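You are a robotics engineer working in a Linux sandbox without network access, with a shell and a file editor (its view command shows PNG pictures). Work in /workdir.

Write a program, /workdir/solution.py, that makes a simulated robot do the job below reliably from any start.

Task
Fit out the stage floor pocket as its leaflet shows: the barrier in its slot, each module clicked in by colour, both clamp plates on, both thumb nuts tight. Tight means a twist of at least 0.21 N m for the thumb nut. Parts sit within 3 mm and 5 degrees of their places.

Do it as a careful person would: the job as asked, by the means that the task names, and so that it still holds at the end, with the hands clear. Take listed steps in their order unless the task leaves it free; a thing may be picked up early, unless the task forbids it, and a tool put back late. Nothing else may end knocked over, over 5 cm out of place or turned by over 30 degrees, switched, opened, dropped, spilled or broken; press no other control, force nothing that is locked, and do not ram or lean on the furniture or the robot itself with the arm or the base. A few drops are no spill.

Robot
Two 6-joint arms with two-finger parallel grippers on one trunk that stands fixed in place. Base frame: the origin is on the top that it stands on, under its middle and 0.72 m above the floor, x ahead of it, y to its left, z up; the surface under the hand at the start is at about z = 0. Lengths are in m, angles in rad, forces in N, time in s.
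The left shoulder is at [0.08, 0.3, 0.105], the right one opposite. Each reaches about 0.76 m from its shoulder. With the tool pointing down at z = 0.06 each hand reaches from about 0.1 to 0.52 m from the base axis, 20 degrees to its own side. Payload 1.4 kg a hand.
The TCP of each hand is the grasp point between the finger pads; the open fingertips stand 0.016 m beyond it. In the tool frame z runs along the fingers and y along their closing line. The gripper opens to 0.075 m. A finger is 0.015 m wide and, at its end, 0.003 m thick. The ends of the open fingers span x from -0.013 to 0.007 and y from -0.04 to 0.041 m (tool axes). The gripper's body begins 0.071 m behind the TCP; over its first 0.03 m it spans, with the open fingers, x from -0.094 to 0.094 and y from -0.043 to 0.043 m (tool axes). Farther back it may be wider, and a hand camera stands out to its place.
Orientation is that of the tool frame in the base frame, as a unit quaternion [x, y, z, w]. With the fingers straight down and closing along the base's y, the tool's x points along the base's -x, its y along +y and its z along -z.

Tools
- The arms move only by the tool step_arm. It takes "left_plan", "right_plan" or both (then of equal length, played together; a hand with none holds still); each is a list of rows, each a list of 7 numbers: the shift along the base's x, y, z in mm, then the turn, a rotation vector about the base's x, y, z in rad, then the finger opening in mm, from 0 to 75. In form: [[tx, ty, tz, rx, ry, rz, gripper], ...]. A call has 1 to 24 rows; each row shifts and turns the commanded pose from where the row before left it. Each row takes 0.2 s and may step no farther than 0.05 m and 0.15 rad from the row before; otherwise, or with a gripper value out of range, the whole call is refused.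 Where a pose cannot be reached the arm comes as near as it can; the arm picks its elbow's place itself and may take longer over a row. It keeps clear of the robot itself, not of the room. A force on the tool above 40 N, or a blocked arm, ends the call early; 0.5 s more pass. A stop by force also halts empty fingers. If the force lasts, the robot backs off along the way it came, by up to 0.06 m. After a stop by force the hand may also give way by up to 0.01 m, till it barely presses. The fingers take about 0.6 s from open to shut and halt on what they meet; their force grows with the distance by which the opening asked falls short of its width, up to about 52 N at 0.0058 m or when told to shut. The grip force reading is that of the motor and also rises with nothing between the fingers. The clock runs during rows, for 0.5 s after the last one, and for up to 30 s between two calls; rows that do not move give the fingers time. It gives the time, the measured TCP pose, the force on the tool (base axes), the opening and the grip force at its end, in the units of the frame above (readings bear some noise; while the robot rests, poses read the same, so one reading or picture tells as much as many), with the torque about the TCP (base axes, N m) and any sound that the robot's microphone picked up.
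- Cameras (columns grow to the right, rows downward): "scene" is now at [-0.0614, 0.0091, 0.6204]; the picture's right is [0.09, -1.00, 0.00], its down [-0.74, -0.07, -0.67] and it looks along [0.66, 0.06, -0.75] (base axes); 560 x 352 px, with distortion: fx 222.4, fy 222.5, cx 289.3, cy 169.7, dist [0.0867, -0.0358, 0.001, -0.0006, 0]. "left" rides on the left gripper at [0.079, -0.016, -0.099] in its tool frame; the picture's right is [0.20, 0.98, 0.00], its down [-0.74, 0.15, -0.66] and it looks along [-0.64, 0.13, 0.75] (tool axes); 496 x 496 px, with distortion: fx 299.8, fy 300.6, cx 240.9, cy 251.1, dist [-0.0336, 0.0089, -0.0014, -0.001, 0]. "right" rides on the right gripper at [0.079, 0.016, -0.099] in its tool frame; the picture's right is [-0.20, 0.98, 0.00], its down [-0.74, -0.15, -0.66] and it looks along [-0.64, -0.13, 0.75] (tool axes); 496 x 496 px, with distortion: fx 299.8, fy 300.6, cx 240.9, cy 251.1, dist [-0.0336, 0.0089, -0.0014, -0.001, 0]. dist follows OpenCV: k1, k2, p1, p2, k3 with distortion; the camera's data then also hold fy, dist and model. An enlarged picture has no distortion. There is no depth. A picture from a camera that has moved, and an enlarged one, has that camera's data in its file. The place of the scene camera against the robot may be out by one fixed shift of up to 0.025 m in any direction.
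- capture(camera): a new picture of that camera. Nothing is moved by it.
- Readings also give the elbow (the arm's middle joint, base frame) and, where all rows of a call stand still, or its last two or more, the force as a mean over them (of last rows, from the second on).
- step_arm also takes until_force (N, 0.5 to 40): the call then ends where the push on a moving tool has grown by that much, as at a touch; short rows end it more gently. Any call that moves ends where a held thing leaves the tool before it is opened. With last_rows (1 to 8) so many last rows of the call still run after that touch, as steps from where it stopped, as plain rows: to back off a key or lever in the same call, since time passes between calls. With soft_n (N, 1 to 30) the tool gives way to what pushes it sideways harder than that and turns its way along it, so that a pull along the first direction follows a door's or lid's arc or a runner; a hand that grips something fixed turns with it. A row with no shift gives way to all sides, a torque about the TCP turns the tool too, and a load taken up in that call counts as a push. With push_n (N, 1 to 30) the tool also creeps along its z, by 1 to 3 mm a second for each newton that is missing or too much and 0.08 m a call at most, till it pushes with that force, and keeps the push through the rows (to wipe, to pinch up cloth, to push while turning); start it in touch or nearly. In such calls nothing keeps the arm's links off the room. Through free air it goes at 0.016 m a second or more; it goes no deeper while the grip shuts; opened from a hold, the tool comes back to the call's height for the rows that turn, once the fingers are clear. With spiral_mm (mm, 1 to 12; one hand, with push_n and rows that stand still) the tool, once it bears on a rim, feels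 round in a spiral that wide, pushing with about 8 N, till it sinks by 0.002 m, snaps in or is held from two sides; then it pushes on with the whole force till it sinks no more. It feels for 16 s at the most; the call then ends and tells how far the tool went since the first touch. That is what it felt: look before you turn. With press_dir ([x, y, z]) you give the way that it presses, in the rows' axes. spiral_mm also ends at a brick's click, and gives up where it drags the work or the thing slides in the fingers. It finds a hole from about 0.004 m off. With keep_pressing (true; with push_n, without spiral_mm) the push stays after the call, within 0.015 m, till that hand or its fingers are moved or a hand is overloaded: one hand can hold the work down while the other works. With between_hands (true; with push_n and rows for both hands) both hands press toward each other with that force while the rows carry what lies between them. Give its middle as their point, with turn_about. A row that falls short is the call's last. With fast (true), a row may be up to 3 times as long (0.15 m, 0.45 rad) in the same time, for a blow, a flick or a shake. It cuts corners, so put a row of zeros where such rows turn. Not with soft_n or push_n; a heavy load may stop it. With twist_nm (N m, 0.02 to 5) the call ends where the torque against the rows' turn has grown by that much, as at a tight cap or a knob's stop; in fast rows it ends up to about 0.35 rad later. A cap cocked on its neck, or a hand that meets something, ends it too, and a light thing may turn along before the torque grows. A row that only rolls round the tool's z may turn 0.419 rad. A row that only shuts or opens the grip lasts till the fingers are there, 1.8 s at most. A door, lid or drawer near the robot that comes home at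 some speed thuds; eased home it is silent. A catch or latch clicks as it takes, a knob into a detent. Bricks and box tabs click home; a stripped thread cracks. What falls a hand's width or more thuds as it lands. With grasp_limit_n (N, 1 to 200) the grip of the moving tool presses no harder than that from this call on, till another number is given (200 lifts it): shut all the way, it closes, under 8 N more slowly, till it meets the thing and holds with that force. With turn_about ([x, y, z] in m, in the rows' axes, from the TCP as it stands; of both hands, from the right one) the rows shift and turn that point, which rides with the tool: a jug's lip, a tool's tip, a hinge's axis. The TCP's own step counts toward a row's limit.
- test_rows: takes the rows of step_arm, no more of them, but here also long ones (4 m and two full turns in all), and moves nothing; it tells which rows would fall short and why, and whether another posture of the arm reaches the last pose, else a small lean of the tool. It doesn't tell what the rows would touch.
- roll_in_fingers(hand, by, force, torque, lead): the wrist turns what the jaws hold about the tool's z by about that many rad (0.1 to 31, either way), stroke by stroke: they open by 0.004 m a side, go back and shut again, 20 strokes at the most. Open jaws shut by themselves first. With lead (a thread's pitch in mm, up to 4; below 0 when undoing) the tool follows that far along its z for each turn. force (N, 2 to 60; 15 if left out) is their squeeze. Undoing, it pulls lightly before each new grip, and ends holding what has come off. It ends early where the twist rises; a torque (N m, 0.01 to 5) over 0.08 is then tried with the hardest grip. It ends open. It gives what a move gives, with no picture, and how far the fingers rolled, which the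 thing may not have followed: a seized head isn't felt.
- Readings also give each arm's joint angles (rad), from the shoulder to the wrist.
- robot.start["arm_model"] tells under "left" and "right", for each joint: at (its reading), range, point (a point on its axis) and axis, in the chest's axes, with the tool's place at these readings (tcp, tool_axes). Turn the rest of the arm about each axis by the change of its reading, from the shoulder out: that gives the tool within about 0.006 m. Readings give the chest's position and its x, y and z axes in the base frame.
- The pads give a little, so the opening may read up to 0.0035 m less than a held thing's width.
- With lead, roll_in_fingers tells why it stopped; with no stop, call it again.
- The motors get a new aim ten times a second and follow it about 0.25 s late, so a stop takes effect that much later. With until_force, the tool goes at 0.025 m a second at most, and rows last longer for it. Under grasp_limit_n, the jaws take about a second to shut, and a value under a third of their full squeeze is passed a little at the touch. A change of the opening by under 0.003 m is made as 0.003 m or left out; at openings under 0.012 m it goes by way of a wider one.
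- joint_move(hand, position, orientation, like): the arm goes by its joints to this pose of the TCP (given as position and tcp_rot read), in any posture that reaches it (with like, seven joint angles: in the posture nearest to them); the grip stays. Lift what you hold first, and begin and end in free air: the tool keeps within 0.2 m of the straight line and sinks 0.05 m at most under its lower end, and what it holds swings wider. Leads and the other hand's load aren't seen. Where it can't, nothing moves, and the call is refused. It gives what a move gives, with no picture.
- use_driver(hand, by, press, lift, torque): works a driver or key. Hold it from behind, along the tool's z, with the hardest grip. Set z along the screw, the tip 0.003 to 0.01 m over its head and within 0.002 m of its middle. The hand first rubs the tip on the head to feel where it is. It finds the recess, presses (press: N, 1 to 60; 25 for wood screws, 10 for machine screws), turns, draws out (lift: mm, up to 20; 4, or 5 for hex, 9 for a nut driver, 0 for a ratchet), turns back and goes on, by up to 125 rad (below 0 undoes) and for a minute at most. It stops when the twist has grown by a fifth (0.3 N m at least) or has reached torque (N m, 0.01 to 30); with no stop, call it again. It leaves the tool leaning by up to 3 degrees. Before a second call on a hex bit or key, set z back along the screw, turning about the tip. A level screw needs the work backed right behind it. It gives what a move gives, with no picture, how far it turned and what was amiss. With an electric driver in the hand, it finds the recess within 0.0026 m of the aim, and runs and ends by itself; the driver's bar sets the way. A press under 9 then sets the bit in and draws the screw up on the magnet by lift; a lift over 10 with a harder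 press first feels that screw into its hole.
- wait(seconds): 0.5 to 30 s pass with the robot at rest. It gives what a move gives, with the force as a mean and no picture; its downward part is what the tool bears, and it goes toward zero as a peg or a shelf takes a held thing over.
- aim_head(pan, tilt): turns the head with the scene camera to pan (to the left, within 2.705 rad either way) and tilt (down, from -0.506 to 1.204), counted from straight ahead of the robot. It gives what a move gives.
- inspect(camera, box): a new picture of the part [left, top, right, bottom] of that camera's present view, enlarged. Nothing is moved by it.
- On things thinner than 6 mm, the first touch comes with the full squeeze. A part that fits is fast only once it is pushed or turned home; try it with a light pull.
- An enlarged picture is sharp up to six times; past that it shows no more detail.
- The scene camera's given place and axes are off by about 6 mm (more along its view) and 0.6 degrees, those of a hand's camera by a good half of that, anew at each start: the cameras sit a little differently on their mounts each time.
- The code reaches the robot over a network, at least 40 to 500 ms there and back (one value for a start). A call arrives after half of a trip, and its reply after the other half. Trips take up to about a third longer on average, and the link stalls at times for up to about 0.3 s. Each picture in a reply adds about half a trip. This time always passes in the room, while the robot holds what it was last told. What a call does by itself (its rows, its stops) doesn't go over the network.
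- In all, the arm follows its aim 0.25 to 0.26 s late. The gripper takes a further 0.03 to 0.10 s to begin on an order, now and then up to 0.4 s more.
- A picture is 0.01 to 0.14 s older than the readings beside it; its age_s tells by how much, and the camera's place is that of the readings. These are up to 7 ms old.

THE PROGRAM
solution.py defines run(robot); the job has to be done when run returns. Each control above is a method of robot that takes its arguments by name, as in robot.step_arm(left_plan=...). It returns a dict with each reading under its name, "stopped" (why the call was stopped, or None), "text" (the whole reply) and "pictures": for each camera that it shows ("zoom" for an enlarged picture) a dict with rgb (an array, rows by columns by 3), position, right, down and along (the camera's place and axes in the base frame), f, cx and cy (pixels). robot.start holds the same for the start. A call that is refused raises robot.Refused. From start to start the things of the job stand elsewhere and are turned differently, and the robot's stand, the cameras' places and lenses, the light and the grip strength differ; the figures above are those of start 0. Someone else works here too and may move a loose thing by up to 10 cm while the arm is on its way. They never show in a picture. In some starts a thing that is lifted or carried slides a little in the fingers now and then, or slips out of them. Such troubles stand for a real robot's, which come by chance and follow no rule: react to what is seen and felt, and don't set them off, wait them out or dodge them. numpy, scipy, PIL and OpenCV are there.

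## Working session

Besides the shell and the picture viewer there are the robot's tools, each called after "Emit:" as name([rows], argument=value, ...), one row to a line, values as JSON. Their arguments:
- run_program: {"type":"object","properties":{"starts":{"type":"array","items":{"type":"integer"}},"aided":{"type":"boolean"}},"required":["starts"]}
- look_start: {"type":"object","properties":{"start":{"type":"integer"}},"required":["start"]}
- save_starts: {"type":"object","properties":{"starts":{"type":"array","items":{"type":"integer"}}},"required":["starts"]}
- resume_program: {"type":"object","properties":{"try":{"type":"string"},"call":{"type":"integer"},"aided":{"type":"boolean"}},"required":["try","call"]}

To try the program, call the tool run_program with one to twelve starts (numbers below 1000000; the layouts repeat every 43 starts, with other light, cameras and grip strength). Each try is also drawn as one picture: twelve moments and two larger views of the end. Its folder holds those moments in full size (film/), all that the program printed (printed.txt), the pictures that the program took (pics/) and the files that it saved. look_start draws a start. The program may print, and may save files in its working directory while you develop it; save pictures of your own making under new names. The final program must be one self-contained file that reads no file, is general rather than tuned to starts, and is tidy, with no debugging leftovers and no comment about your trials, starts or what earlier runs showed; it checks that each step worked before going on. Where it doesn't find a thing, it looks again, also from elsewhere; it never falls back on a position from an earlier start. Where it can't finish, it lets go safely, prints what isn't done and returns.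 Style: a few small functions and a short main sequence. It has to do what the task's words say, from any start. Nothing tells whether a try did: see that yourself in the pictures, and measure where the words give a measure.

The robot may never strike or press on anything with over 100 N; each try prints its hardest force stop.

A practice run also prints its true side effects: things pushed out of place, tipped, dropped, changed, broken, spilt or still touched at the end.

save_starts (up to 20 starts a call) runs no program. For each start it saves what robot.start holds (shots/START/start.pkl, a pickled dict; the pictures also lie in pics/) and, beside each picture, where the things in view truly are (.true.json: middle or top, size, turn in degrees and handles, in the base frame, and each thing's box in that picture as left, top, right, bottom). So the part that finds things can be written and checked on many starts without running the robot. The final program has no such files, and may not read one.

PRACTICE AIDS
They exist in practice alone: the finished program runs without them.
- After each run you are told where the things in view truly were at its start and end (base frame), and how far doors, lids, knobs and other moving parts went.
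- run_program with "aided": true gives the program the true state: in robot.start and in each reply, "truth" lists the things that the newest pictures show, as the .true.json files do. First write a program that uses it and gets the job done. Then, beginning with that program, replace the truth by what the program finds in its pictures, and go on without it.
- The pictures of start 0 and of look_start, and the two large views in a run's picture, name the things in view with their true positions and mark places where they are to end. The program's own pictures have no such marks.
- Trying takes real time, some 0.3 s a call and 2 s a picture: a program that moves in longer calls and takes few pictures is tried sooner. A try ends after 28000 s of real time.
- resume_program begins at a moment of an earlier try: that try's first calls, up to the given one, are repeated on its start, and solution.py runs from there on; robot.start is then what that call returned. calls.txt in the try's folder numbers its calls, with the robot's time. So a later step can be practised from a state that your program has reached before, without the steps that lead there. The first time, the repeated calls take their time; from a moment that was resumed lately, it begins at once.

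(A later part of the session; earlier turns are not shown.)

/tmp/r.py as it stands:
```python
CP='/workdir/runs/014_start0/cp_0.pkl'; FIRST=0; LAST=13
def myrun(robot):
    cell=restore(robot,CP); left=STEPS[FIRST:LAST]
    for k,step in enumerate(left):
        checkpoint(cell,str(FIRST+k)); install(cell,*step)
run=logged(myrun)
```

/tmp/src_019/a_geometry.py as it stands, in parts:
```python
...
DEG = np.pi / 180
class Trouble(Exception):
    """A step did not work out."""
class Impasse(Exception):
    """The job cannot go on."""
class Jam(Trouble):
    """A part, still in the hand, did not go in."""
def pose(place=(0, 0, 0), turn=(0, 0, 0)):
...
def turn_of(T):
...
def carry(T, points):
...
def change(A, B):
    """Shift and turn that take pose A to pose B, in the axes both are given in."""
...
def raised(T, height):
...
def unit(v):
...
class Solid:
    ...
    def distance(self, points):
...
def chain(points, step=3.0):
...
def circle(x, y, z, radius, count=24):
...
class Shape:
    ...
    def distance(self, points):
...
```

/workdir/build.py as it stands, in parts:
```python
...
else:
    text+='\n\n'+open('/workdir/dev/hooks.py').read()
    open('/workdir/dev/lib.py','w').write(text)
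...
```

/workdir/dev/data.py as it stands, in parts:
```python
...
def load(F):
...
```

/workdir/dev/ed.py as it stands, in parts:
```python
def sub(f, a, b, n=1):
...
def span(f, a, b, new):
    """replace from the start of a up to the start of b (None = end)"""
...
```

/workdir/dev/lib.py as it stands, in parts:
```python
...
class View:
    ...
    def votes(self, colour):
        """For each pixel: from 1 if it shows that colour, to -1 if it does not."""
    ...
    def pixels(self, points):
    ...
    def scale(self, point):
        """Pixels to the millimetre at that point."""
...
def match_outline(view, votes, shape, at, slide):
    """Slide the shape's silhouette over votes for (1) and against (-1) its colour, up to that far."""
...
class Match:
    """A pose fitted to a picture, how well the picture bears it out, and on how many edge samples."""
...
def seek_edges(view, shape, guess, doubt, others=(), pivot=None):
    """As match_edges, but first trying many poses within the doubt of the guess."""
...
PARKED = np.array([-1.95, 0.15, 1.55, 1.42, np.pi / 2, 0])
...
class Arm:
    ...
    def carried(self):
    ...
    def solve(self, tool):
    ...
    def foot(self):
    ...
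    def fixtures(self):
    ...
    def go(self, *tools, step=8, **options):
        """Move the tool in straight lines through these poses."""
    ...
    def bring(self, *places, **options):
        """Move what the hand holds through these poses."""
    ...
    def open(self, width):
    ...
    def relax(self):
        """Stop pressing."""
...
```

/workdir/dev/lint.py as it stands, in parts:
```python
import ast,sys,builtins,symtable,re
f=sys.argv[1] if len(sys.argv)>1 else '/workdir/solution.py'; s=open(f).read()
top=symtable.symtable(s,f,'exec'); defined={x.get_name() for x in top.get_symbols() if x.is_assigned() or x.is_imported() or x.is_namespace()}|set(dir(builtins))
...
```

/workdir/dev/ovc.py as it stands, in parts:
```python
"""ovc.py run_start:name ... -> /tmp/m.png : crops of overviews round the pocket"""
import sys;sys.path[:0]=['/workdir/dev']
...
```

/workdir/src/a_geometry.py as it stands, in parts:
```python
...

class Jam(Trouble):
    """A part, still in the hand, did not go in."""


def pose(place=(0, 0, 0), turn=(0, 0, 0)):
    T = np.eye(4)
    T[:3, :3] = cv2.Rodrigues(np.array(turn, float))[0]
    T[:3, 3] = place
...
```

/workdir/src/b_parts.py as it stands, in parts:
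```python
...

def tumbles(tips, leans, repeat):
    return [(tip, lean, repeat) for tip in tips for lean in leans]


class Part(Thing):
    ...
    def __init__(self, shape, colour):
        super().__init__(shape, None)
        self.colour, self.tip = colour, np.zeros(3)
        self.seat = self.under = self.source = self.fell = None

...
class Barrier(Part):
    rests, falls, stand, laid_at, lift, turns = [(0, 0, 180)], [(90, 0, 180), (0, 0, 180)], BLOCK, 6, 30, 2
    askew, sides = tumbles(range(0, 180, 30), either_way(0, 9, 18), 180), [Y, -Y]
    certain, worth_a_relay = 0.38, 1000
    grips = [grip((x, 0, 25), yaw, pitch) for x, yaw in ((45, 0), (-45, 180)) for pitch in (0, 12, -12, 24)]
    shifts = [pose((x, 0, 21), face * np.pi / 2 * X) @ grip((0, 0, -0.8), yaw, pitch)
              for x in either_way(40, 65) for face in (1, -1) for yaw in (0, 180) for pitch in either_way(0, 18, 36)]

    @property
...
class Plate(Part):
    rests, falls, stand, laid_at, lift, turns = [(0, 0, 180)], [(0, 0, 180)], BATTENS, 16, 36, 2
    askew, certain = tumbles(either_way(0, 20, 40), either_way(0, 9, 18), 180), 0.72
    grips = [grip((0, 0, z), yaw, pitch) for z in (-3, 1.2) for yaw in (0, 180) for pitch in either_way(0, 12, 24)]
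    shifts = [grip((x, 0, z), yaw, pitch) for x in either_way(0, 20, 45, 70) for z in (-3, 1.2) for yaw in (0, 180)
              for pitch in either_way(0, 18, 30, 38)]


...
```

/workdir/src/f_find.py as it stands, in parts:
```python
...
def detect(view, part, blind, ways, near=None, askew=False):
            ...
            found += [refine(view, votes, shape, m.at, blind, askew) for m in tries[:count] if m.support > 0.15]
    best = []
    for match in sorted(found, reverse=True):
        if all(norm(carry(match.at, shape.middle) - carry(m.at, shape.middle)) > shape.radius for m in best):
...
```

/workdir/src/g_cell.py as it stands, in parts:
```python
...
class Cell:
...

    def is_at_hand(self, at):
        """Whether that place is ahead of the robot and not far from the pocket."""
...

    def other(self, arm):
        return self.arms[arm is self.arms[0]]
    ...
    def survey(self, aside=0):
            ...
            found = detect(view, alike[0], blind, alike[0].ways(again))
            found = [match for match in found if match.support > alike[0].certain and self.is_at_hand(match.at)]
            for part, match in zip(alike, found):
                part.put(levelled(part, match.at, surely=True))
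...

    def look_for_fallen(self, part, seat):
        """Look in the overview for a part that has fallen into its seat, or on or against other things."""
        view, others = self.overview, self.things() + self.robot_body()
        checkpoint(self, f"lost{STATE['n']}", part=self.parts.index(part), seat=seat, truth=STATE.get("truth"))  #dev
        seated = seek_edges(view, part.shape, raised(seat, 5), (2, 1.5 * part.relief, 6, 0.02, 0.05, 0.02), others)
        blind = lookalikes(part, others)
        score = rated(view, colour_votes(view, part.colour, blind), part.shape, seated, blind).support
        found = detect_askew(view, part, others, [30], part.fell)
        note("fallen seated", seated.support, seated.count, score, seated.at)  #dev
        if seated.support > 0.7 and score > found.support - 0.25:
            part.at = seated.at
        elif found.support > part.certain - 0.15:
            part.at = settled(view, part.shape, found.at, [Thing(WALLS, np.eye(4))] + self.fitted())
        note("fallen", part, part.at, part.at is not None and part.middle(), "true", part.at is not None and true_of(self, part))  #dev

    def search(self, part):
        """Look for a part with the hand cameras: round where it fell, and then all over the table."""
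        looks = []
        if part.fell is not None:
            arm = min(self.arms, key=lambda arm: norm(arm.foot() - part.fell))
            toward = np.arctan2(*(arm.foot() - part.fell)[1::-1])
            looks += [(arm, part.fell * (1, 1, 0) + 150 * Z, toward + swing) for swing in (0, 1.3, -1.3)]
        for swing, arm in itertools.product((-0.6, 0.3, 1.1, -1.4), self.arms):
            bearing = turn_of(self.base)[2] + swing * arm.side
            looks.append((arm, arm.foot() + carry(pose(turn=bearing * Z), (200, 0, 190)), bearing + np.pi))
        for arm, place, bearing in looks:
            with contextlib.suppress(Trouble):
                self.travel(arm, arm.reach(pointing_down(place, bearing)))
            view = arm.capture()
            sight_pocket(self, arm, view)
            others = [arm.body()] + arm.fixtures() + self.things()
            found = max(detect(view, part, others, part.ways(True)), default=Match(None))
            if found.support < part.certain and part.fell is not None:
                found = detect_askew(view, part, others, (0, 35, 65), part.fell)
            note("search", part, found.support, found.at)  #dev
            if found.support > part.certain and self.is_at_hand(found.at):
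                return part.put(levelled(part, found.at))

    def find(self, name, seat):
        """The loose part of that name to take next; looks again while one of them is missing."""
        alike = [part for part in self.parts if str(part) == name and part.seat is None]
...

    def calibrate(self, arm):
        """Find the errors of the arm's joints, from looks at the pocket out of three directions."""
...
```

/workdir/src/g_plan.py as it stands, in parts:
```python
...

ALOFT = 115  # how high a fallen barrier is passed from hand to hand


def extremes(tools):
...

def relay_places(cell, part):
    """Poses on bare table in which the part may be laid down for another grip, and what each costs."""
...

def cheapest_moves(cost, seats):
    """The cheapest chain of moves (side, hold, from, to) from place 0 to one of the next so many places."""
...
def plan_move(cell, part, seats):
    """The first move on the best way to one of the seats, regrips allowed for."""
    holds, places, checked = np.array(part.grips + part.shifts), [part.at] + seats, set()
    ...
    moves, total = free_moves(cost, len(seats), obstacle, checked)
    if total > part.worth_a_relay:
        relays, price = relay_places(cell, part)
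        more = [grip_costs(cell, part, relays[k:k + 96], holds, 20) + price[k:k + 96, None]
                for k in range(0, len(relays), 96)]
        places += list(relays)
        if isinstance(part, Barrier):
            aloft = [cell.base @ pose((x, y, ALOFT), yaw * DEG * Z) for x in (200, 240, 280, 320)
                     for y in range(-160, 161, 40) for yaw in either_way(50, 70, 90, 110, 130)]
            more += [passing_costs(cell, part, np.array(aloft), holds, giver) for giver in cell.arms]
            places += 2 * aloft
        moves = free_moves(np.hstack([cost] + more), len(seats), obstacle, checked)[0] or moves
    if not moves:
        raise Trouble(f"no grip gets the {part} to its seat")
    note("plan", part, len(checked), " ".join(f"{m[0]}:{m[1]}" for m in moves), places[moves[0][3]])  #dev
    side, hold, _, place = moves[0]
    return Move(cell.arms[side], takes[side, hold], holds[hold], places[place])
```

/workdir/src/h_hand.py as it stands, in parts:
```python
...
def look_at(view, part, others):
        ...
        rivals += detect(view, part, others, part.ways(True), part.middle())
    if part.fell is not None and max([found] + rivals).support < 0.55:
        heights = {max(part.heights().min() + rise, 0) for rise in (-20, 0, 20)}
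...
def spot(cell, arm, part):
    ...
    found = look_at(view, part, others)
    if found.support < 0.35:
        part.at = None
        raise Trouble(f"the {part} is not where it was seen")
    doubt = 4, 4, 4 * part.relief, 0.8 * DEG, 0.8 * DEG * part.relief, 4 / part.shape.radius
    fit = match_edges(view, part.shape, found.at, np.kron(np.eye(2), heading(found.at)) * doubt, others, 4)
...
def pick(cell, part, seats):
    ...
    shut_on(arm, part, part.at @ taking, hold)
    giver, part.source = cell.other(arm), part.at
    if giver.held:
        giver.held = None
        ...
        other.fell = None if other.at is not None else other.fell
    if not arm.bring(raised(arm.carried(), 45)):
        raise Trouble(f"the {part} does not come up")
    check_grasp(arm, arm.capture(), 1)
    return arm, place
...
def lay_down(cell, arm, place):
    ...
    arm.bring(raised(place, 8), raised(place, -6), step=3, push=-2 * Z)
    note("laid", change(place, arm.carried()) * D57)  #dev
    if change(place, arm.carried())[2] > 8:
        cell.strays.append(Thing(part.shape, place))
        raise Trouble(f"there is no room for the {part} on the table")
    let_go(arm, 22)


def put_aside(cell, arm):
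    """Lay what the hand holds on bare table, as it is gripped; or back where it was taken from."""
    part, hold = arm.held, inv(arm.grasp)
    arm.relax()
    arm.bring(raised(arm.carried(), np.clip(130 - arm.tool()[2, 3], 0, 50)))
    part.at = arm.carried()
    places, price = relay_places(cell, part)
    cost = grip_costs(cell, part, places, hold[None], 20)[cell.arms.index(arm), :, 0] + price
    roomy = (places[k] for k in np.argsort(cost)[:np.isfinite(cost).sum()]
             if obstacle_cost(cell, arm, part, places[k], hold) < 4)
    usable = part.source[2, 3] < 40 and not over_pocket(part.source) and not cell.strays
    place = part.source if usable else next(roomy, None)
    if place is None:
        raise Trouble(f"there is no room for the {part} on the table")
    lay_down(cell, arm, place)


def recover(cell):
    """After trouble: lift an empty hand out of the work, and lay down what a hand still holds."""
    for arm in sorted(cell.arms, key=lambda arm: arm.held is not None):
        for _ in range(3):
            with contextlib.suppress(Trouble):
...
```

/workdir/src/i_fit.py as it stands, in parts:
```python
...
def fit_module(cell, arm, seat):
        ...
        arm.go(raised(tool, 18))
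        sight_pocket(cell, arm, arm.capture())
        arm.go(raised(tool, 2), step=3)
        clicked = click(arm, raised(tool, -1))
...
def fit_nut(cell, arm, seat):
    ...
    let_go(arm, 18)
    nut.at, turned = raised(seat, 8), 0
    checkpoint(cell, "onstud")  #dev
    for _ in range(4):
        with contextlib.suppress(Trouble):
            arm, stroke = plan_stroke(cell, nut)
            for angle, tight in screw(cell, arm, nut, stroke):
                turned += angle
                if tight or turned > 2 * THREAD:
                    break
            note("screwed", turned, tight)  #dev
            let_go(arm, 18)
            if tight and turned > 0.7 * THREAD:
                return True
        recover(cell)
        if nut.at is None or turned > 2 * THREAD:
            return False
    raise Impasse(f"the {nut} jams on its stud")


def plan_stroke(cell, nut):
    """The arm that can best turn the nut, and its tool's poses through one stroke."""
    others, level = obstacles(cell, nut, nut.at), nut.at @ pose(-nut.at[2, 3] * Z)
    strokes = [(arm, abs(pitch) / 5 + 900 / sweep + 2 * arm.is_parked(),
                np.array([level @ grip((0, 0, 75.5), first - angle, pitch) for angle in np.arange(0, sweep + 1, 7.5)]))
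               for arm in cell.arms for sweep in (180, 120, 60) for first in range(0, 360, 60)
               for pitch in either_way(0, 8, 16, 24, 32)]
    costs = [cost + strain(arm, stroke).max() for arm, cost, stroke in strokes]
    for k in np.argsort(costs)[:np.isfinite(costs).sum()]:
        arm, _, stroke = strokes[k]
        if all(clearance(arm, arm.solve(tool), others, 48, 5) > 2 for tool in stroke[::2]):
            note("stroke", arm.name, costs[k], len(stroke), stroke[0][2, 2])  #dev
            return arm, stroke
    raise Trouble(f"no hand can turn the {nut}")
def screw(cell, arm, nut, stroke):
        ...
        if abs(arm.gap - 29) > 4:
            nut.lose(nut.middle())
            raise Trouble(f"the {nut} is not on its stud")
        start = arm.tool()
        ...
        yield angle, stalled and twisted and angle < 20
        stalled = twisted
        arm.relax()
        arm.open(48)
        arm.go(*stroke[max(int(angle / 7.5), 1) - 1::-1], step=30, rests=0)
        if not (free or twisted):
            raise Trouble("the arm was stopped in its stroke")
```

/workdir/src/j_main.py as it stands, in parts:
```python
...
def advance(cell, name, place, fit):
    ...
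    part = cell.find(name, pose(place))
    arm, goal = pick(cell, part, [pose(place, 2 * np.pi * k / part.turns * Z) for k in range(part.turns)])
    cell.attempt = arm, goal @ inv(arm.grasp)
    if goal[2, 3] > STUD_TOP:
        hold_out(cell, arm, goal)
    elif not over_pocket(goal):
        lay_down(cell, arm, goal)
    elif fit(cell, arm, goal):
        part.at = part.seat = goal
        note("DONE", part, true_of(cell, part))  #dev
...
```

```bash
cd /workdir; mkdir -p dev/bak; cp -r src dev/bak/src022; cat dev/ed.py; cat > /tmp/e1.py <<'E'
import sys; sys.path.insert(0,'/workdir/dev')
from ed import *
import os; os.chdir('/workdir')
# ---- parts
sub('a_geometry.py','''class Jam(Trouble):
    """A part, still in the hand, did not go in."""
''','''class Jam(Trouble):
    """A part, still in the hand, did not go in."""


class NoGrip(Trouble):
    """The fingers cannot get round a part where it lies."""
''')
sub('b_parts.py','''        self.colour, self.tip = colour, np.zeros(3)
''','''        self.colour, self.tip, self.not_at = colour, np.zeros(3), []
''')
sub('b_parts.py','''def tumbles(tips, leans, repeat):''','''def sideways(middles, tips, pitches):
    """Grips of a long part that is turned on either side about these points, the fingertips so far above them."""
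    return [pose(middle, face * np.pi / 2 * X) @ grip(tips * Z, yaw, pitch)
            for middle in middles for face in (1, -1) for yaw in (0, 180) for pitch in either_way(*pitches)]


def tumbles(tips, leans, repeat):''')
sub('b_parts.py','tumbles(range(0, 180, 30), either_way(0, 9, 18), 180), [Y, -Y]','tumbles(range(-60, 91, 30), either_way(0, 9, 18), 180), [Y, -Y]')
sub('b_parts.py','''    shifts = [pose((x, 0, 21), face * np.pi / 2 * X) @ grip((0, 0, -0.8), yaw, pitch)
              for x in either_way(40, 65) for face in (1, -1) for yaw in (0, 180) for pitch in either_way(0, 18, 36)]
''','''    shifts = (sideways([(x, 0, 21) for x in either_way(40, 65)], -0.8, (0, 18, 36))
              + [grip((x, 0, 28), yaw, pitch) for x in either_way(0, 40, 80) for yaw in (0, 180)
                 for pitch in either_way(0, 25)])
''')
sub('b_parts.py','tumbles(either_way(0, 20, 40), either_way(0, 9, 18), 180), 0.72','tumbles(either_way(0, 20, 40, 60, 80), either_way(0, 9, 18), 180), 0.72')
sub('b_parts.py','''    shifts = [grip((x, 0, z), yaw, pitch) for x in either_way(0, 20, 45, 70) for z in (-3, 1.2) for yaw in (0, 180)
              for pitch in either_way(0, 18, 30, 38)]
''','''    shifts = ([grip((x, 0, z), yaw, pitch) for x in either_way(0, 20, 45, 70) for z in (-3, 1.2) for yaw in (0, 180)
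               for pitch in either_way(0, 18, 30, 38)]
              + sideways([(x, 0, 3.5) for x in either_way(0, 18, 70)], 10, (0, 18, 36)))
''')
# ---- finding
sub('f_find.py','''    best = []
    for match in sorted(found, reverse=True):''','''    for match, empty in itertools.product(found, part.not_at):
        if norm(view.pixels(carry(match.at, shape.middle)) - view.pixels(empty)) < 25 * view.scale(empty):
            match.support -= 0.15
    best = []
    for match in sorted(found, reverse=True):''')
span('g_cell.py','    def is_at_hand(self, at):','    def other(self, arm):','''    def may_lie(self, part, at):
        """Whether the part would so be ahead of the robot, not far from the pocket, and not sunk in it."""
        sunk = (abs(carry(at, part.shape.probes)) < (129, 74, 16)).all(1).any()
        return (inv(self.base) @ at)[0, 3] > 0 and norm(at[:2, 3]) < 600 and not sunk

''')
sub('g_cell.py','''            found = [match for match in found if match.support > alike[0].certain and self.is_at_hand(match.at)]
''','''            found = [m for m in found if m.support > alike[0].certain and self.may_lie(alike[0], m.at)]
''')
span('g_cell.py','    def look_for_fallen(self, part, seat):','    def calibrate(self, arm):','''    def look_for_fallen(self, part, seat):
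        """The overview's best match for a part that has fallen into its seat, or on or against other things."""
        view, others = self.overview, self.things() + self.robot_body()
        checkpoint(self, f"lost{STATE['n']}", part=self.parts.index(part), seat=seat, truth=STATE.get("truth"))  #dev
        seated = seek_edges(view, part.shape, raised(seat, 5), (2, 1.5 * part.relief, 6, 0.02, 0.05, 0.02), others)
        blind = lookalikes(part, others)
        score = rated(view, colour_votes(view, part.colour, blind), part.shape, seated, blind).support
        found = detect_askew(view, part, others, [30], part.fell)
        note("fallen seated", seated.support, seated.count, score, seated.at)  #dev
        if seated.support > 0.7 and score > found.support - 0.25:
            return Match(seated.at, 1)
        if found.at is not None:
            found.at = settled(view, part.shape, found.at, self.things(self.pocket) + [Thing(WALLS, np.eye(4))])
        return found

    def look_around(self, part):
        """Yields the hand cameras' matches for a part: from round where it fell, and then from all over the table."""
        looks = []
        if part.fell is not None:
            arm = min(self.arms, key=lambda arm: norm(arm.foot() - part.fell))
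            toward = np.arctan2(*(arm.foot() - part.fell)[1::-1])
            looks += [(arm, part.fell * (1, 1, 0) + 150 * Z, toward + swing) for swing in (0, 1.3, -1.3)]
        for swing, arm in itertools.product((-0.6, 0.3, 1.1, -1.4), self.arms):
            bearing = turn_of(self.base)[2] + swing * arm.side
            looks.append((arm, arm.foot() + carry(pose(turn=bearing * Z), (200, 0, 190)), bearing + np.pi))
        for arm, place, bearing in looks:
            with contextlib.suppress(Trouble):
                self.travel(arm, arm.reach(pointing_down(place, bearing)))
            view = arm.capture()
            sight_pocket(self, arm, view)
            others = [arm.body()] + arm.fixtures() + self.things()
            yield max(detect(view, part, others, part.ways(True)), default=Match(None))
            if part.fell is not None:
                yield detect_askew(view, part, others, (0, 35, 65), part.fell)

    def search(self, part, *hints):
        """Look around till the part is found. Of one that has fallen, a fainter match will do as time goes on."""
        best = Match(None)
        for count, found in enumerate(itertools.chain(hints, self.look_around(part))):
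            note("search", count, part, found.support, found.at)  #dev
            if found.support > 0.3 and self.may_lie(part, found.at):
                best = max(best, found)
            if best.support > part.certain * (1 - count / 40 * (part.fell is not None)):
                part.put(levelled(part, best.at))
                note("searched", part, part.at, part.middle(), "true", true_of(self, part))  #dev
                return

    def find(self, name, seat):
        """The loose part of that name to take next; looks again while one of them is missing."""
        alike = [part for part in self.parts if str(part) == name and part.seat is None]
        for look in (lambda part: self.survey(), lambda part: self.search(part, self.look_for_fallen(part, seat)),
                     lambda part: self.survey(-250), lambda part: self.survey(250)):
            missing = [part for part in alike if part.at is None]
            if missing:
                missing[0].fell = next((part.fell for part in alike if part.fell is not None), None)
                look(missing[0])
        known = [part for part in alike if part.at is not None]
        if not known:
            raise Impasse(f"the {name} is not to be found")
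        return min(known, key=lambda part: (part.lies_squarely(), norm(part.middle() - seat[:3, 3])))

''')
# ---- planning
span('g_plan.py','def relay_places(cell, part):','def cheapest_moves(','''def table_places(cell, part, ways):
    """Poses of the part on bare table, turned in these ways, and what each costs."""
    turns = [pose(turn=yaw * DEG * Z) @ way @ pose(-part.shape.middle) for way in ways for yaw in range(0, 360, 30)]
    turns = np.array([raised(at, -carry(at, part.shape.corners)[:, 2].min()) for at in turns])
    spots, room = cell.free_spots(part, 48 // len(ways))
    places = np.reshape([pose(spot) @ turns for spot in spots], (-1, 4, 4))
    return places, np.repeat(30 / room + norm(spots, axis=1) / 500, len(turns))


def restful_ways(part):
    """The turns in which the part may be laid down for another grip."""
    sides, upward = sorted(part.sides, key=lambda up: -up @ part.at[2, :3]), part.at[2, 2]
    if not isinstance(part, Barrier):
        sides = sides if upward < -0.5 else sides[:int(upward < 0.9)]
    ways = [] if isinstance(part, Barrier) and upward < 0.3 else [np.eye(4)]
    return ways + [pose(turn=np.pi / 2 * np.cross(up, Z)) for up in sides]


def laying_costs(cell, part, holds, ways):
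    """Places on bare table, and what speaks against laying the part down there, by [arm, place, hold]."""
    places, price = table_places(cell, part, ways)
    return list(places), [grip_costs(cell, part, places[k:k + 96], holds, 20) + price[k:k + 96, None]
                          for k in range(0, len(places), 96)]


''')
span('g_plan.py','    if total > part.worth_a_relay:','    note("plan"','''    if total > part.worth_a_relay:
        relays, more = laying_costs(cell, part, holds, restful_ways(part))
        places += relays
        if isinstance(part, Barrier):
            aloft = [cell.base @ pose((x, y, ALOFT), yaw * DEG * Z) for x in (200, 240, 280, 320)
                     for y in range(-160, 161, 40) for yaw in either_way(50, 70, 90, 110, 130)]
            more += [passing_costs(cell, part, np.array(aloft), holds, giver) for giver in cell.arms]
            places += 2 * aloft
        moves = free_moves(np.hstack([cost] + more), len(seats), obstacle, checked)[0] or moves
    if not moves:
        places[1:], more = laying_costs(cell, part, holds, SLANTS)
        moves = free_moves(np.hstack([taking[:, None]] + more), len(places) - 1, obstacle, set())[0]
    if not moves:
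        raise NoGrip(f"the {part} offers no grip")
''')
sub('g_plan.py','''    """The first move on the best way to one of the seats, regrips allowed for."""''','''    """The first move on the best way to one of the seats, regrips allowed for; else any move to bare table."""''')
sub('g_plan.py','''ALOFT = 115  # how high a fallen barrier is passed from hand to hand
''','''ALOFT = 115  # how high a fallen barrier is passed from hand to hand
SLANTS = [pose(turn=tip * DEG * X) for tip in either_way(0, 55, 125)]  # how a part may be set down to topple flat
''')
open('src/g_plan.py','a').write('''

def crowding(cell, part, shift):
    """What speaks against drawing the part so far: things in its way, things round it then, and a long reach."""
    points = carry(part.at, part.shape.probes) + np.outer((0, 0.25, 0.5, 0.75, 1), shift)[:, None]
    room = np.min([thing.shape.distance(carry(inv(thing.at), points + 3 * Z))
                   for thing in cell.things(part) + cell.arms[0].fixtures()], axis=0)
    reach = min(norm(part.middle() + shift - arm.foot()) for arm in cell.arms)
    return 10 * max(min(room[0].min(), 0) - room.min() - 1, 0) - room[-1].clip(max=40).mean() + abs(reach - 330) / 12


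def plan_drag(cell, part):
    """An arm, its tool's pose with the shut fingertips on the part, and a shift that takes it into the open."""
    plumb = part.middle() + np.outer(range(40), Z)
    top = plumb[(part.shape.distance(carry(inv(part.at), plumb)) > 0).argmax()]
    tools = np.array([grip(top, yaw, pitch) for yaw in range(0, 360, 20) for pitch in either_way(0, 15, 30, 45)])
    shifts = np.vstack([circle(0, 0, 0, length)[1:] for length in (45, 90)])
    for shift in sorted(shifts, key=functools.partial(crowding, cell, part))[:8]:
        costs = [strain(arm, tools) + strain(arm, pose(shift) @ tools) + 8 * tools[:, 2, 2] for arm in cell.arms]
        for k in np.argsort(costs, axis=None)[:np.isfinite(costs).sum()]:
            arm, tool = cell.arms[k // len(tools)], tools[k % len(tools)]
            postures = [arm.solve(pose(share * shift) @ tool) for share in (0, 0.5, 1)]
            if all(clearance(arm, q, cell.things(part), 0, 5) > 1 for q in postures):
                note("drag", part, arm.name, tool, shift)  #dev
                return arm, tool, shift
    raise Trouble(f"no hand gets at the {part}")
''')
# ---- hand
sub('h_hand.py','max([found] + rivals).support < 0.55:','max([found] + rivals).support < 0.75:')
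sub('h_hand.py','''    if found.support < 0.35:
        part.at = None
''','''    if found.support < 0.35:
        part.not_at += [part.middle()] * (part.fell is not None)
        part.at = None
''')
sub('h_hand.py','''    giver, part.source = cell.other(arm), part.at
''','''    giver, part.source, part.not_at = cell.other(arm), part.at, []
''')
sub('h_hand.py','''    if not arm.bring(raised(arm.carried(), 45)):
        raise Trouble(f"the {part} does not come up")
''','''    start = arm.carried()
    if not arm.bring(raised(start, 45)) or change(start, arm.carried())[2] < 15:
        let_go(arm)
        raise Trouble(f"the {part} does not come up")
''')
span('h_hand.py','    note("laid"','def put_aside(','''    note("laid", change(place, arm.carried()) * D57)  #dev
    if min(Thing(part.shape, arm.carried()).heights().min(), carry(arm.tool(), 16 * Z)[2]) > 10:
        cell.strays.append(Thing(part.shape, place))
        raise Trouble(f"there is no room for the {part} on the table")
    let_go(arm, 22)
    if not part.lies_squarely():
        part.lose(part.middle())


def draw_out(cell, part):
    """Draw a part that offers no grip into the open, with the shut fingertips pressed on it."""
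    (arm, tool, shift), planned = plan_drag(cell, part), part.at
    cell.attempt, arm.opening, part.fell = (arm, tool), 50, part.middle()
    cell.travel(arm, arm.reach(raised(tool, 60)))
    spot(cell, arm, part)
    if apart(planned, part.at, part.shape) < 12:
        tool = pose(part.middle() - carry(planned, part.shape.middle)) @ tool
        arm.shunned.append(tool)
        arm.open(0)
        arm.go(raised(tool, 15))
        arm.go(raised(tool, -2), step=3, push=-6 * Z)
        arm.go(pose(shift - 2 * Z) @ tool, step=3, push=3 * unit(shift) - 6 * Z)
        note("dragged", change(pose(shift) @ tool, arm.tool()) * D57, arm.force)  #dev
        let_go(arm, 0)
        part.lose(part.middle() + shift)


''')
sub('h_hand.py','''    places, price = relay_places(cell, part)
    cost = grip_costs(cell, part, places, hold[None], 20)[cell.arms.index(arm), :, 0] + price
    roomy''','''    places, costs = laying_costs(cell, part, hold[None], restful_ways(part) + SLANTS[1:4:2])
    cost = np.hstack(costs)[cell.arms.index(arm), :, 0]
    roomy''')
# ---- nut
span('i_fit.py','    nut.at, turned = raised(seat, 8), 0','def plan_stroke(','''    nut.at, turned = raised(seat, 8), 0
    checkpoint(cell, "onstud")  #dev
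    for _ in range(6):
        with contextlib.suppress(Trouble):
            arm, stroke = plan_stroke(cell, nut)
            arm.shunned.append(stroke[-1])
            for angle, tight in screw(cell, arm, nut, stroke):
                turned += angle
                if tight or turned > 2 * THREAD:
                    break
            note("screwed", turned, tight)  #dev
            let_go(arm, 18)
            if tight and turned > 0.7 * THREAD:
                return True
        note("TROUBLE with nut", turned)  #dev
        recover(cell)
        if turned > 2 * THREAD or not is_on_stud(cell, nut):
            return False
    raise Impasse(f"the {nut} jams on its stud")


def is_on_stud(cell, nut):
    """Whether the head camera shows the nut on its stud, wherever the pocket now stands."""
    at = nut.at
    cell.park(*cell.arms)
    cell.follow_pocket()
    view, nut.at = cell.close_up(), at
    note("on stud", match_outline(view, view.votes(nut.colour), NUT, at, 10).support)  #dev
    return match_outline(view, view.votes(nut.colour), NUT, at, 10).support > 0.5


''')
sub('i_fit.py','''    costs = [cost + strain(arm, stroke).max() for arm, cost, stroke in strokes]
''','''    costs = [cost + strain(arm, stroke).max() + 60 * max(arm.solve(stroke)[:, 3].max() - 1.3, 0)
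             for arm, cost, stroke in strokes]
''')
sub('i_fit.py','''    """The arm that can best turn the nut, and its tool's poses through one stroke."""''','''    """The arm that can best turn the nut, with its wrist not bent far, and its tool's poses through one stroke."""''')
sub('i_fit.py','''    sight_pocket(cell, arm, arm.capture())
    for count in itertools.count():''','''    if not sight_pocket(cell, arm, arm.capture()):
        raise Trouble("the pocket is not where it was seen")
    for count in itertools.count():''')
sub('i_fit.py','''            nut.lose(nut.middle())
            raise Trouble(f"the {nut} is not on its stud")''','''            raise Trouble(f"the fingers missed the {nut}")''')
sub('i_fit.py','''        stalled = twisted
        arm.relax()
''','''        stalled = twisted
        if norm(change(stroke[-1], arm.tool())[:2]) > 12 and free or not (free or twisted):
            raise Trouble("the hand was put off its stroke")
        arm.relax()
''')
sub('i_fit.py','''        if not (free or twisted):
            raise Trouble("the arm was stopped in its stroke")
''','')
sub('j_main.py','''    arm, goal = pick(cell, part, [pose(place, 2 * np.pi * k / part.turns * Z) for k in range(part.turns)])
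''','''    try:
        arm, goal = pick(cell, part, [pose(place, 2 * np.pi * k / part.turns * Z) for k in range(part.turns)])
    except NoGrip:
        if cell.other(cell.arms[0]).held or cell.arms[0].held:
            raise
        draw_out(cell, part)
        return False
''')
sub('j_main.py','if cell.other(cell.arms[0]).held or cell.arms[0].held:','if any(arm.held for arm in cell.arms):')
E
python3 /tmp/e1.py; python3 build.py lib; python3 dev/lint.py 2>&1 | tail; for f in runs/02[12]_*; do grep -A3 " stroke " $f/notes.txt | grep " pocket " | awk '{printf "%s/%s ", $6,$7}'; echo -n "($(grep -c ' stroke ' $f/notes.txt)) | "; done
```

```text
def sub(f, a, b, n=1):
    f = f if f[0] == '/' else '/workdir/' + (f if '/' in f else 'src/' + f); s = open(f).read(); assert s.count(a) >= 1, (f, a); open(f, 'w').write(s.replace(a, b, n))
def span(f, a, b, new):
    """replace from the start of a up to the start of b (None = end)"""
    f = f if f[0] == '/' else '/workdir/' + (f if '/' in f else 'src/' + f); s = open(f).read(); i = s.index(a); j = len(s) if b is None else s.index(b, i + 1)
    open(f, 'w').write(s[:i] + new + s[j:])
long 2075     S = dict(base=cell.base, leaflet=cell.leaflet and cell.leaflet.at,
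long 2076              parts=[(p.at, p.seat, p.under and p.under.at, p.tip) for 
long 2077              arms=[dict({k: v for k, v in a.__dict__.items() if k not 
long 2079         STATE['ov'] = cell.overview; STATE['ovf'] = f'ov_{name}.pkl'; 
long 2087     for p, (at, seat, under, tip) in zip(cell.parts, S['parts']): p.at
long 2104     C = [(carry(W, np.array(t['centre']) * 1000), t) for t in T if wor
long 2117             arm.read(robot.step_arm(left_plan=ask, **kw)); arm.lead = 
long 2119         odd = [l for l in arm.reply['text'].split('\n') if not l.start
long 2120         note('probe', tag, (q / DEG).round().astype(int), ((arm.q - q)
long 2123     P = np.array([[41., 40., 55.7, 68.7, 99.9, 40.7], [40.8, 38.4, 58.
0.77809024/852 0.75994056/995 (2) | 0.7447181/763 0.71319395/916 (2) | 0.8184366/803 0.83528215/922 (2) | 0.760627/835 0.79669/935 (2) | 0.7845299/857 0.74615955/931 (2) | 0.8235201/843 0.7287817/951 (2) | 0.8475282/654 0.8003009/845 (2) | 0.68432283/807 0.78035015/910 (2) | 0.80096066/731 (1) | 0.7817054/766 0.82973975/940 (2) | 0.7947762/776 0.7525635/891 (2) | 0.80050397/615 0.7590363/824 (2) | 0.7711124/803 0.78188145/983 (2) | 0.8346558/878 0.75588495/912 (2) | 0.81729347/903 0.29276076/714 0.3747375/758 (3) | 0.71740544/828 (1) | 
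```

```bash
cd /workdir; cat dev/t17.py | head -40; cat dev/t27.py; cat dev/r.py 2>/dev/null | head; ls runs/02[02]_*/cp_lost*
```

```text
import sys;sys.path[:0]=['/workdir/dev','/workdir']
from data import *
import os,lib
os.chdir('/tmp')
def fake_cell(F):
    f=f'/tmp/cell_{F.split("start")[-1]}.pkl'; D=load(F)
    c=Cell.__new__(Cell); Cell.locate_pocket=lambda s:D['P']; Cell.__init__(c,Replay(D['S']))
    Cell.reluctance=lambda *a:0
    for a in c.arms: a.q=PARKED.copy()
    v,m=scene_of(D); v.tint=deck_tint(v,[])
    if os.path.exists(f):
        ats,c.leaflet=pickle.load(open(f,'rb')); c.overview=v
        for p,at in zip(c.parts,ats): p.put(at)
        c.table=(v.votes("wood") > -0.5) | covered(v, c.robot_body() + c.things(c.leaflet))
    else:
        c.photograph=lambda aside:v; c.survey(); pickle.dump(([p.at for p in c.parts],c.leaflet),open(f,'wb'))
    return c
if __name__=='__main__':
  for F in FOLDERS:
    if len(sys.argv)>1 and F.split('start')[-1] not in sys.argv[1:]: continue
    c=fake_cell(F); TXT.clear(); t0=time.time()
    out=[]
    for name,place,fit in STEPS:
        P=[p for p in c.parts if str(p)==name and p.seat is None and p.at is not None]
        if not P: out.append(name+' missing'); continue
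        p=min(P,key=lambda p:norm(p.middle()-place)); S=[pose(place,2*np.pi*k/p.turns*Z) for k in range(p.turns)]
        try: plan_move(c,p,S); out.append(TXT[-1].split('plan ')[1].replace(' module','').replace('dark ','').replace('purple ',''))
        except Trouble as e: out.append('FAIL '+name)
        p.at=p.seat=S[0]
    import resource
    print(F[-7:],round(time.time()-t0),resource.getrusage(0).ru_maxrss//1000,' | '.join(out))
# look_for_fallen on all saved 'lost' checkpoints
import sys, pickle, glob; sys.path.insert(0, '/workdir/dev')
from lib import *
import lib
os.chdir('/tmp'); lib.checkpoint = lambda *a, **k: None
class R: start=None; Refused=Exception
for f in sorted(glob.glob(f'/workdir/runs/{sys.argv[1]}*/cp_lost*.pkl'), key=lambda f: (f.split('/')[-2], int(f.split('lost')[1][:-4]))):
    if len(sys.argv) > 2 and not any(a in f for a in sys.argv[2:]): continue
    S = pickle.load(open(f, 'rb')); S['overview'] = os.path.dirname(f) + '/' + os.path.basename(S['overview']); pickle.dump(S, open('/tmp/cp.pkl', 'wb'))
    cell = restore(R(), '/tmp/cp.pkl'); part = cell.parts[cell.extra['part']]; STATE['truth'] = cell.extra['truth']; STATE.pop('P', 0); TXT.clear(); t0 = time.time()
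    cell.look_for_fallen(part, cell.extra['seat'])
    print(f[14:], round(time.time() - t0), re.sub(' +', ' ', ' | '.join(t[8:] for t in TXT)))
def myrun(robot):
    cell=restore(robot,CP); left=STEPS[FIRST:LAST]
    for k,step in enumerate(left):
        checkpoint(cell,str(FIRST+k)); install(cell,*step)
run=logged(myrun)
runs/020_start0/cp_lost1253.pkl
runs/020_start0/cp_lost1279.pkl
runs/020_start0/cp_lost1313.pkl
runs/020_start0/cp_lost85.pkl
runs/020_start2/cp_lost163.pkl
runs/020_start2/cp_lost190.pkl
runs/020_start2/cp_lost212.pkl
runs/020_start2/cp_lost89.pkl
runs/020_start5/cp_lost1434.pkl
runs/020_start5/cp_lost1492.pkl
runs/020_start5/cp_lost1612.pkl
runs/020_start5/cp_lost1680.pkl
runs/020_start5/cp_lost647.pkl
runs/022_start14/cp_lost1004.pkl
runs/022_start14/cp_lost197.pkl
runs/022_start14/cp_lost244.pkl
runs/022_start16/cp_lost1017.pkl
runs/022_start16/cp_lost906.pkl
runs/022_start17/cp_lost810.pkl
runs/022_start43/cp_lost466.pkl
runs/022_start44/cp_lost97.pkl
runs/022_start46/cp_lost1169.pkl
runs/022_start46/cp_lost1256.pkl
runs/022_start46/cp_lost1289.pkl
runs/022_start46/cp_lost1333.pkl
runs/022_start46/cp_lost595.pkl
runs/022_start46/cp_lost718.pkl
runs/022_start46/cp_lost73.pkl
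runs/022_start46/cp_lost890.pkl
runs/022_start52/cp_lost1122.pkl
runs/022_start52/cp_lost83.pkl
```

```bash
cd /workdir; cat > dev/t38.py <<'E'
# fallen parts: find + plan, offline.  args: folder:cp[:partindex:fellx,felly]
import sys, pickle, glob; sys.path.insert(0, '/workdir/dev')
from lib import *
import lib
os.chdir('/tmp'); lib.checkpoint = lambda *a, **k: None
class R: start=None; Refused=Exception
Cell.reluctance=lambda *a:0
ims=[]
for a in sys.argv[1:]:
    w=a.split(':'); f=f'/workdir/runs/{w[0]}/cp_{w[1]}.pkl'
    S = pickle.load(open(f, 'rb')); S['overview'] = os.path.dirname(f) + '/' + os.path.basename(S['overview']); pickle.dump(S, open('/tmp/cp.pkl', 'wb'))
    cell = restore(R(), '/tmp/cp.pkl'); TXT.clear(); t0 = time.time(); STATE.pop('P', 0)
    for arm in cell.arms: arm.q=PARKED.copy()
    if len(w)>2:
        part=cell.parts[int(w[2])]; part.lose(np.r_[eval(w[3]),50.]); part.source=np.eye(4); seat=pose([s[1] for s in STEPS if s[0]==str(part)][0]); STATE['truth']=None
        blind=[cell.pocket,cell.leaflet]+cell.robot_body()+[p for p in cell.parts if p.at is not None]
        fl=[m for m in detect(cell.overview,part,blind,part.ways(True)) if m.support>part.certain and cell.may_lie(part,m.at)]
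        if fl: part.put(levelled(part,fl[0].at,True)); note('flat',fl[0].support,part.at)
    else:
        part = cell.parts[cell.extra['part']]; STATE['truth'] = cell.extra['truth']; seat=cell.extra['seat']; part.source=np.eye(4)
    if part.at is None:
        m=cell.look_for_fallen(part, seat); part.at=None if m.at is None else levelled(part,m.at)
        if part.at is not None: note('fallen',m.support,part.at,part.middle().round(),'true',true_of(cell,part),'t',round(time.time()-t0))
    if part.at is not None:
        v=cell.overview; p=v.pixels(part.middle()).astype(int); im=draw(v,part.shape,part.at,k=1); im=np.pad(im,((200,200),(200,200),(0,0)))[p[1]+50:p[1]+350,p[0]:p[0]+400,::-1].copy(); cv2.putText(im,a[:22],(3,15),0,.5,(0,255,255),1); ims.append(im)
        try:
            try: plan_move(cell,part,[seat@pose(turn=2*np.pi*k/part.turns*Z) for k in range(part.turns)])
            except NoGrip: plan_drag(cell,part)
        except Trouble as e: note('FAIL',e)
    print(a, round(time.time() - t0), re.sub(' +', ' ', ' | '.join(t[8:] for t in TXT if 'seated' not in t)))
while len(ims)%3: ims.append(ims[0]*0)
cv2.imwrite('/tmp/m.png',np.vstack([np.hstack(ims[k:k+3]) for k in range(0,len(ims),3)]))
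E
python3 dev/t38.py 022_start19:1:0:0,-100 022_start16:1:0:40,-130 022_start16:lost906 022_start52:lost1122 022_start14:lost197 022_start14:lost1004 022_start52:lost83 022_start46:lost73 022_start44:lost97 020_start2:lost89 020_start0:lost85 020_start0:lost1253
```

```text
022_start19:1:0:0,-100 5 askew red barrier [1.4] [ -5.4 -118.8 11.9 -49.8 -6.5 6.7] | fallen 1.3987277 [ -5.4 -118.1 6.7 -49.8 -6.5 6.7] [ -9. -102. 20.] true None t 3 | drag red barrier left [ -8.5 -102.3 39.2 61.6 169.1 0. ] [-43.47 -11.65 0. ]
022_start16:1:0:40,-130 2 flat 1.3258665 [ 39.2 -124.7 2. 0.1 -127.2 -127.2] | drag red barrier left [ 39.2 -103.7 21. 61.6 169.1 0. ] [90. -0. 0.]
022_start16:lost906 4 askew dark plate [1.11] [ 3.5 -64.9 65.9 -2.1 -91.5 154.7] | fallen 1.1127621 [ 3.3 -64.5 65.3 -2.1 -91.5 154.7] [ 3. -68. 67.] true [-17.4 -64.1 66. 0.5 57. ] t 4 | plan dark plate 14 0:13 [ 0. -46. 60. 0. 0. 180.]
022_start52:lost1122 13 askew dark plate [0.56] [44.6 32. 53. 54.7 -0.9 -0.1] | fallen 0.55573916 [36.1 26.9 63.2 54.7 -0.9 -0.1] [36. 24. 65.] true [29.6 20.3 63. -0.2 44. ] t 8 | plan dark plate 493 0:255 [-238.6 -117.5 19.7 53.7 -14.4 -27.6]
022_start14:lost197 6 askew white module [0.42, 0.25, 0.22, 0.11] [ 0.6 -37.1 76.2 123.5 -41.6 18.8] | fallen 0.41825193 [ 0.7 -41.2 81.9 123.5 -41.6 18.8] [ 0. -59. 67.] true [ -8. 146.5 17. -28.7 90. ] t 5 | plan white module 110 0:83 0:51 0:10 [-240.1 -68.5 17. 80.9 -46.7 -46.7]
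022_start14:lost1004 10 askew dark plate [0.79] [-4. 70.8 60.4 2.1 -7.9 4.7] | fallen 0.7857755 [-3.5 50.1 82.1 2.1 -7.9 4.7] [-4. 50. 86.] true [ 6.5 50.5 88. 0.3 12. ] t 10 | plan dark plate 4 0:19 [ 0. 46. 60. 0. 0. 0.]
022_start52:lost83 3 askew red barrier [1.23] [ 15.9 -32.1 33.9 -1.9 125.6 128.4] | fallen 1.2316642 [ 6.6 -37.2 46. -1.9 125.6 128.4] [ 6. -16. 46.] true [ 1.2 -16.3 46. 0.8 90. ] t 2 | plan red barrier 4 0:82 1:7 [-95. -38.7 115. 0. 0. 114.8]
022_start46:lost73 3 askew red barrier [1.27] [ 22.7 -60.2 41.5 -17.9 -3.5 6.8] | fallen 1.2730829 [ 22.5 -64. 46.7 -17.9 -3.5 6.8] [ 21. -58. 67.] true [ 27.6 -47.1 65. 8.4 19. ] t 3 | plan red barrier 2 0:7 [ 0. 0. 24. 0. 0. 0.]
022_start44:lost97 3 askew red barrier [1.41] [ 5.3 0.3 38.3 -1.8 -126.2 -127. ] | fallen 1.4065263 [ 7.3 -6.5 46.6 -1.8 -126.2 -127. ] [ 7. 15. 47.] true [ 4.2 20.7 46. -1.3 90. ] t 2 | plan red barrier 4 1:27 0:3 [ 36.9 -54.5 115. -0. -0. -140.3]
020_start2:lost89 3 askew red barrier [1.34] [ 6.4 41.5 40. 90.2 0.5 -1.5] | fallen 1.3396364 [ 7.3 36.3 46.3 90.2 0.5 -1.5] [ 7. 15. 46.] true [16.9 24.5 46. -2.1 90. ] t 2 | plan red barrier 6 0:86 1:7 [189.9 -51.7 115. 0. 0. 159.9]
020_start0:lost85 3 askew red barrier [1.33] [ 2.7 41.8 38.8 90.1 1.4 -1.4] | fallen 1.3344898 [ 4. 34.9 47.2 90.1 1.4 -1.4] [ 4. 14. 47.] true [16.9 1.8 46. -0.7 90. ] t 2 | plan red barrier 4 0:86 1:7 [193.3 -72.5 115. 0. 0. 160.3]
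020_start0:lost1253 2 askew purple nut [0.93] [-11.2 30.7 53.4 60.6 155.7 60.7] | fallen 0.93407464 [ -9.1 20. 65.5 60.6 155.7 60.7] [-7. 25. 59.] true [ 8.3 43.5 60. -40.4 143. ] t 1 | plan purple nut 73 1:124 1:120 0:9 [ 255.5 -127.8 13.9 29.6 110.4 110.4]
```

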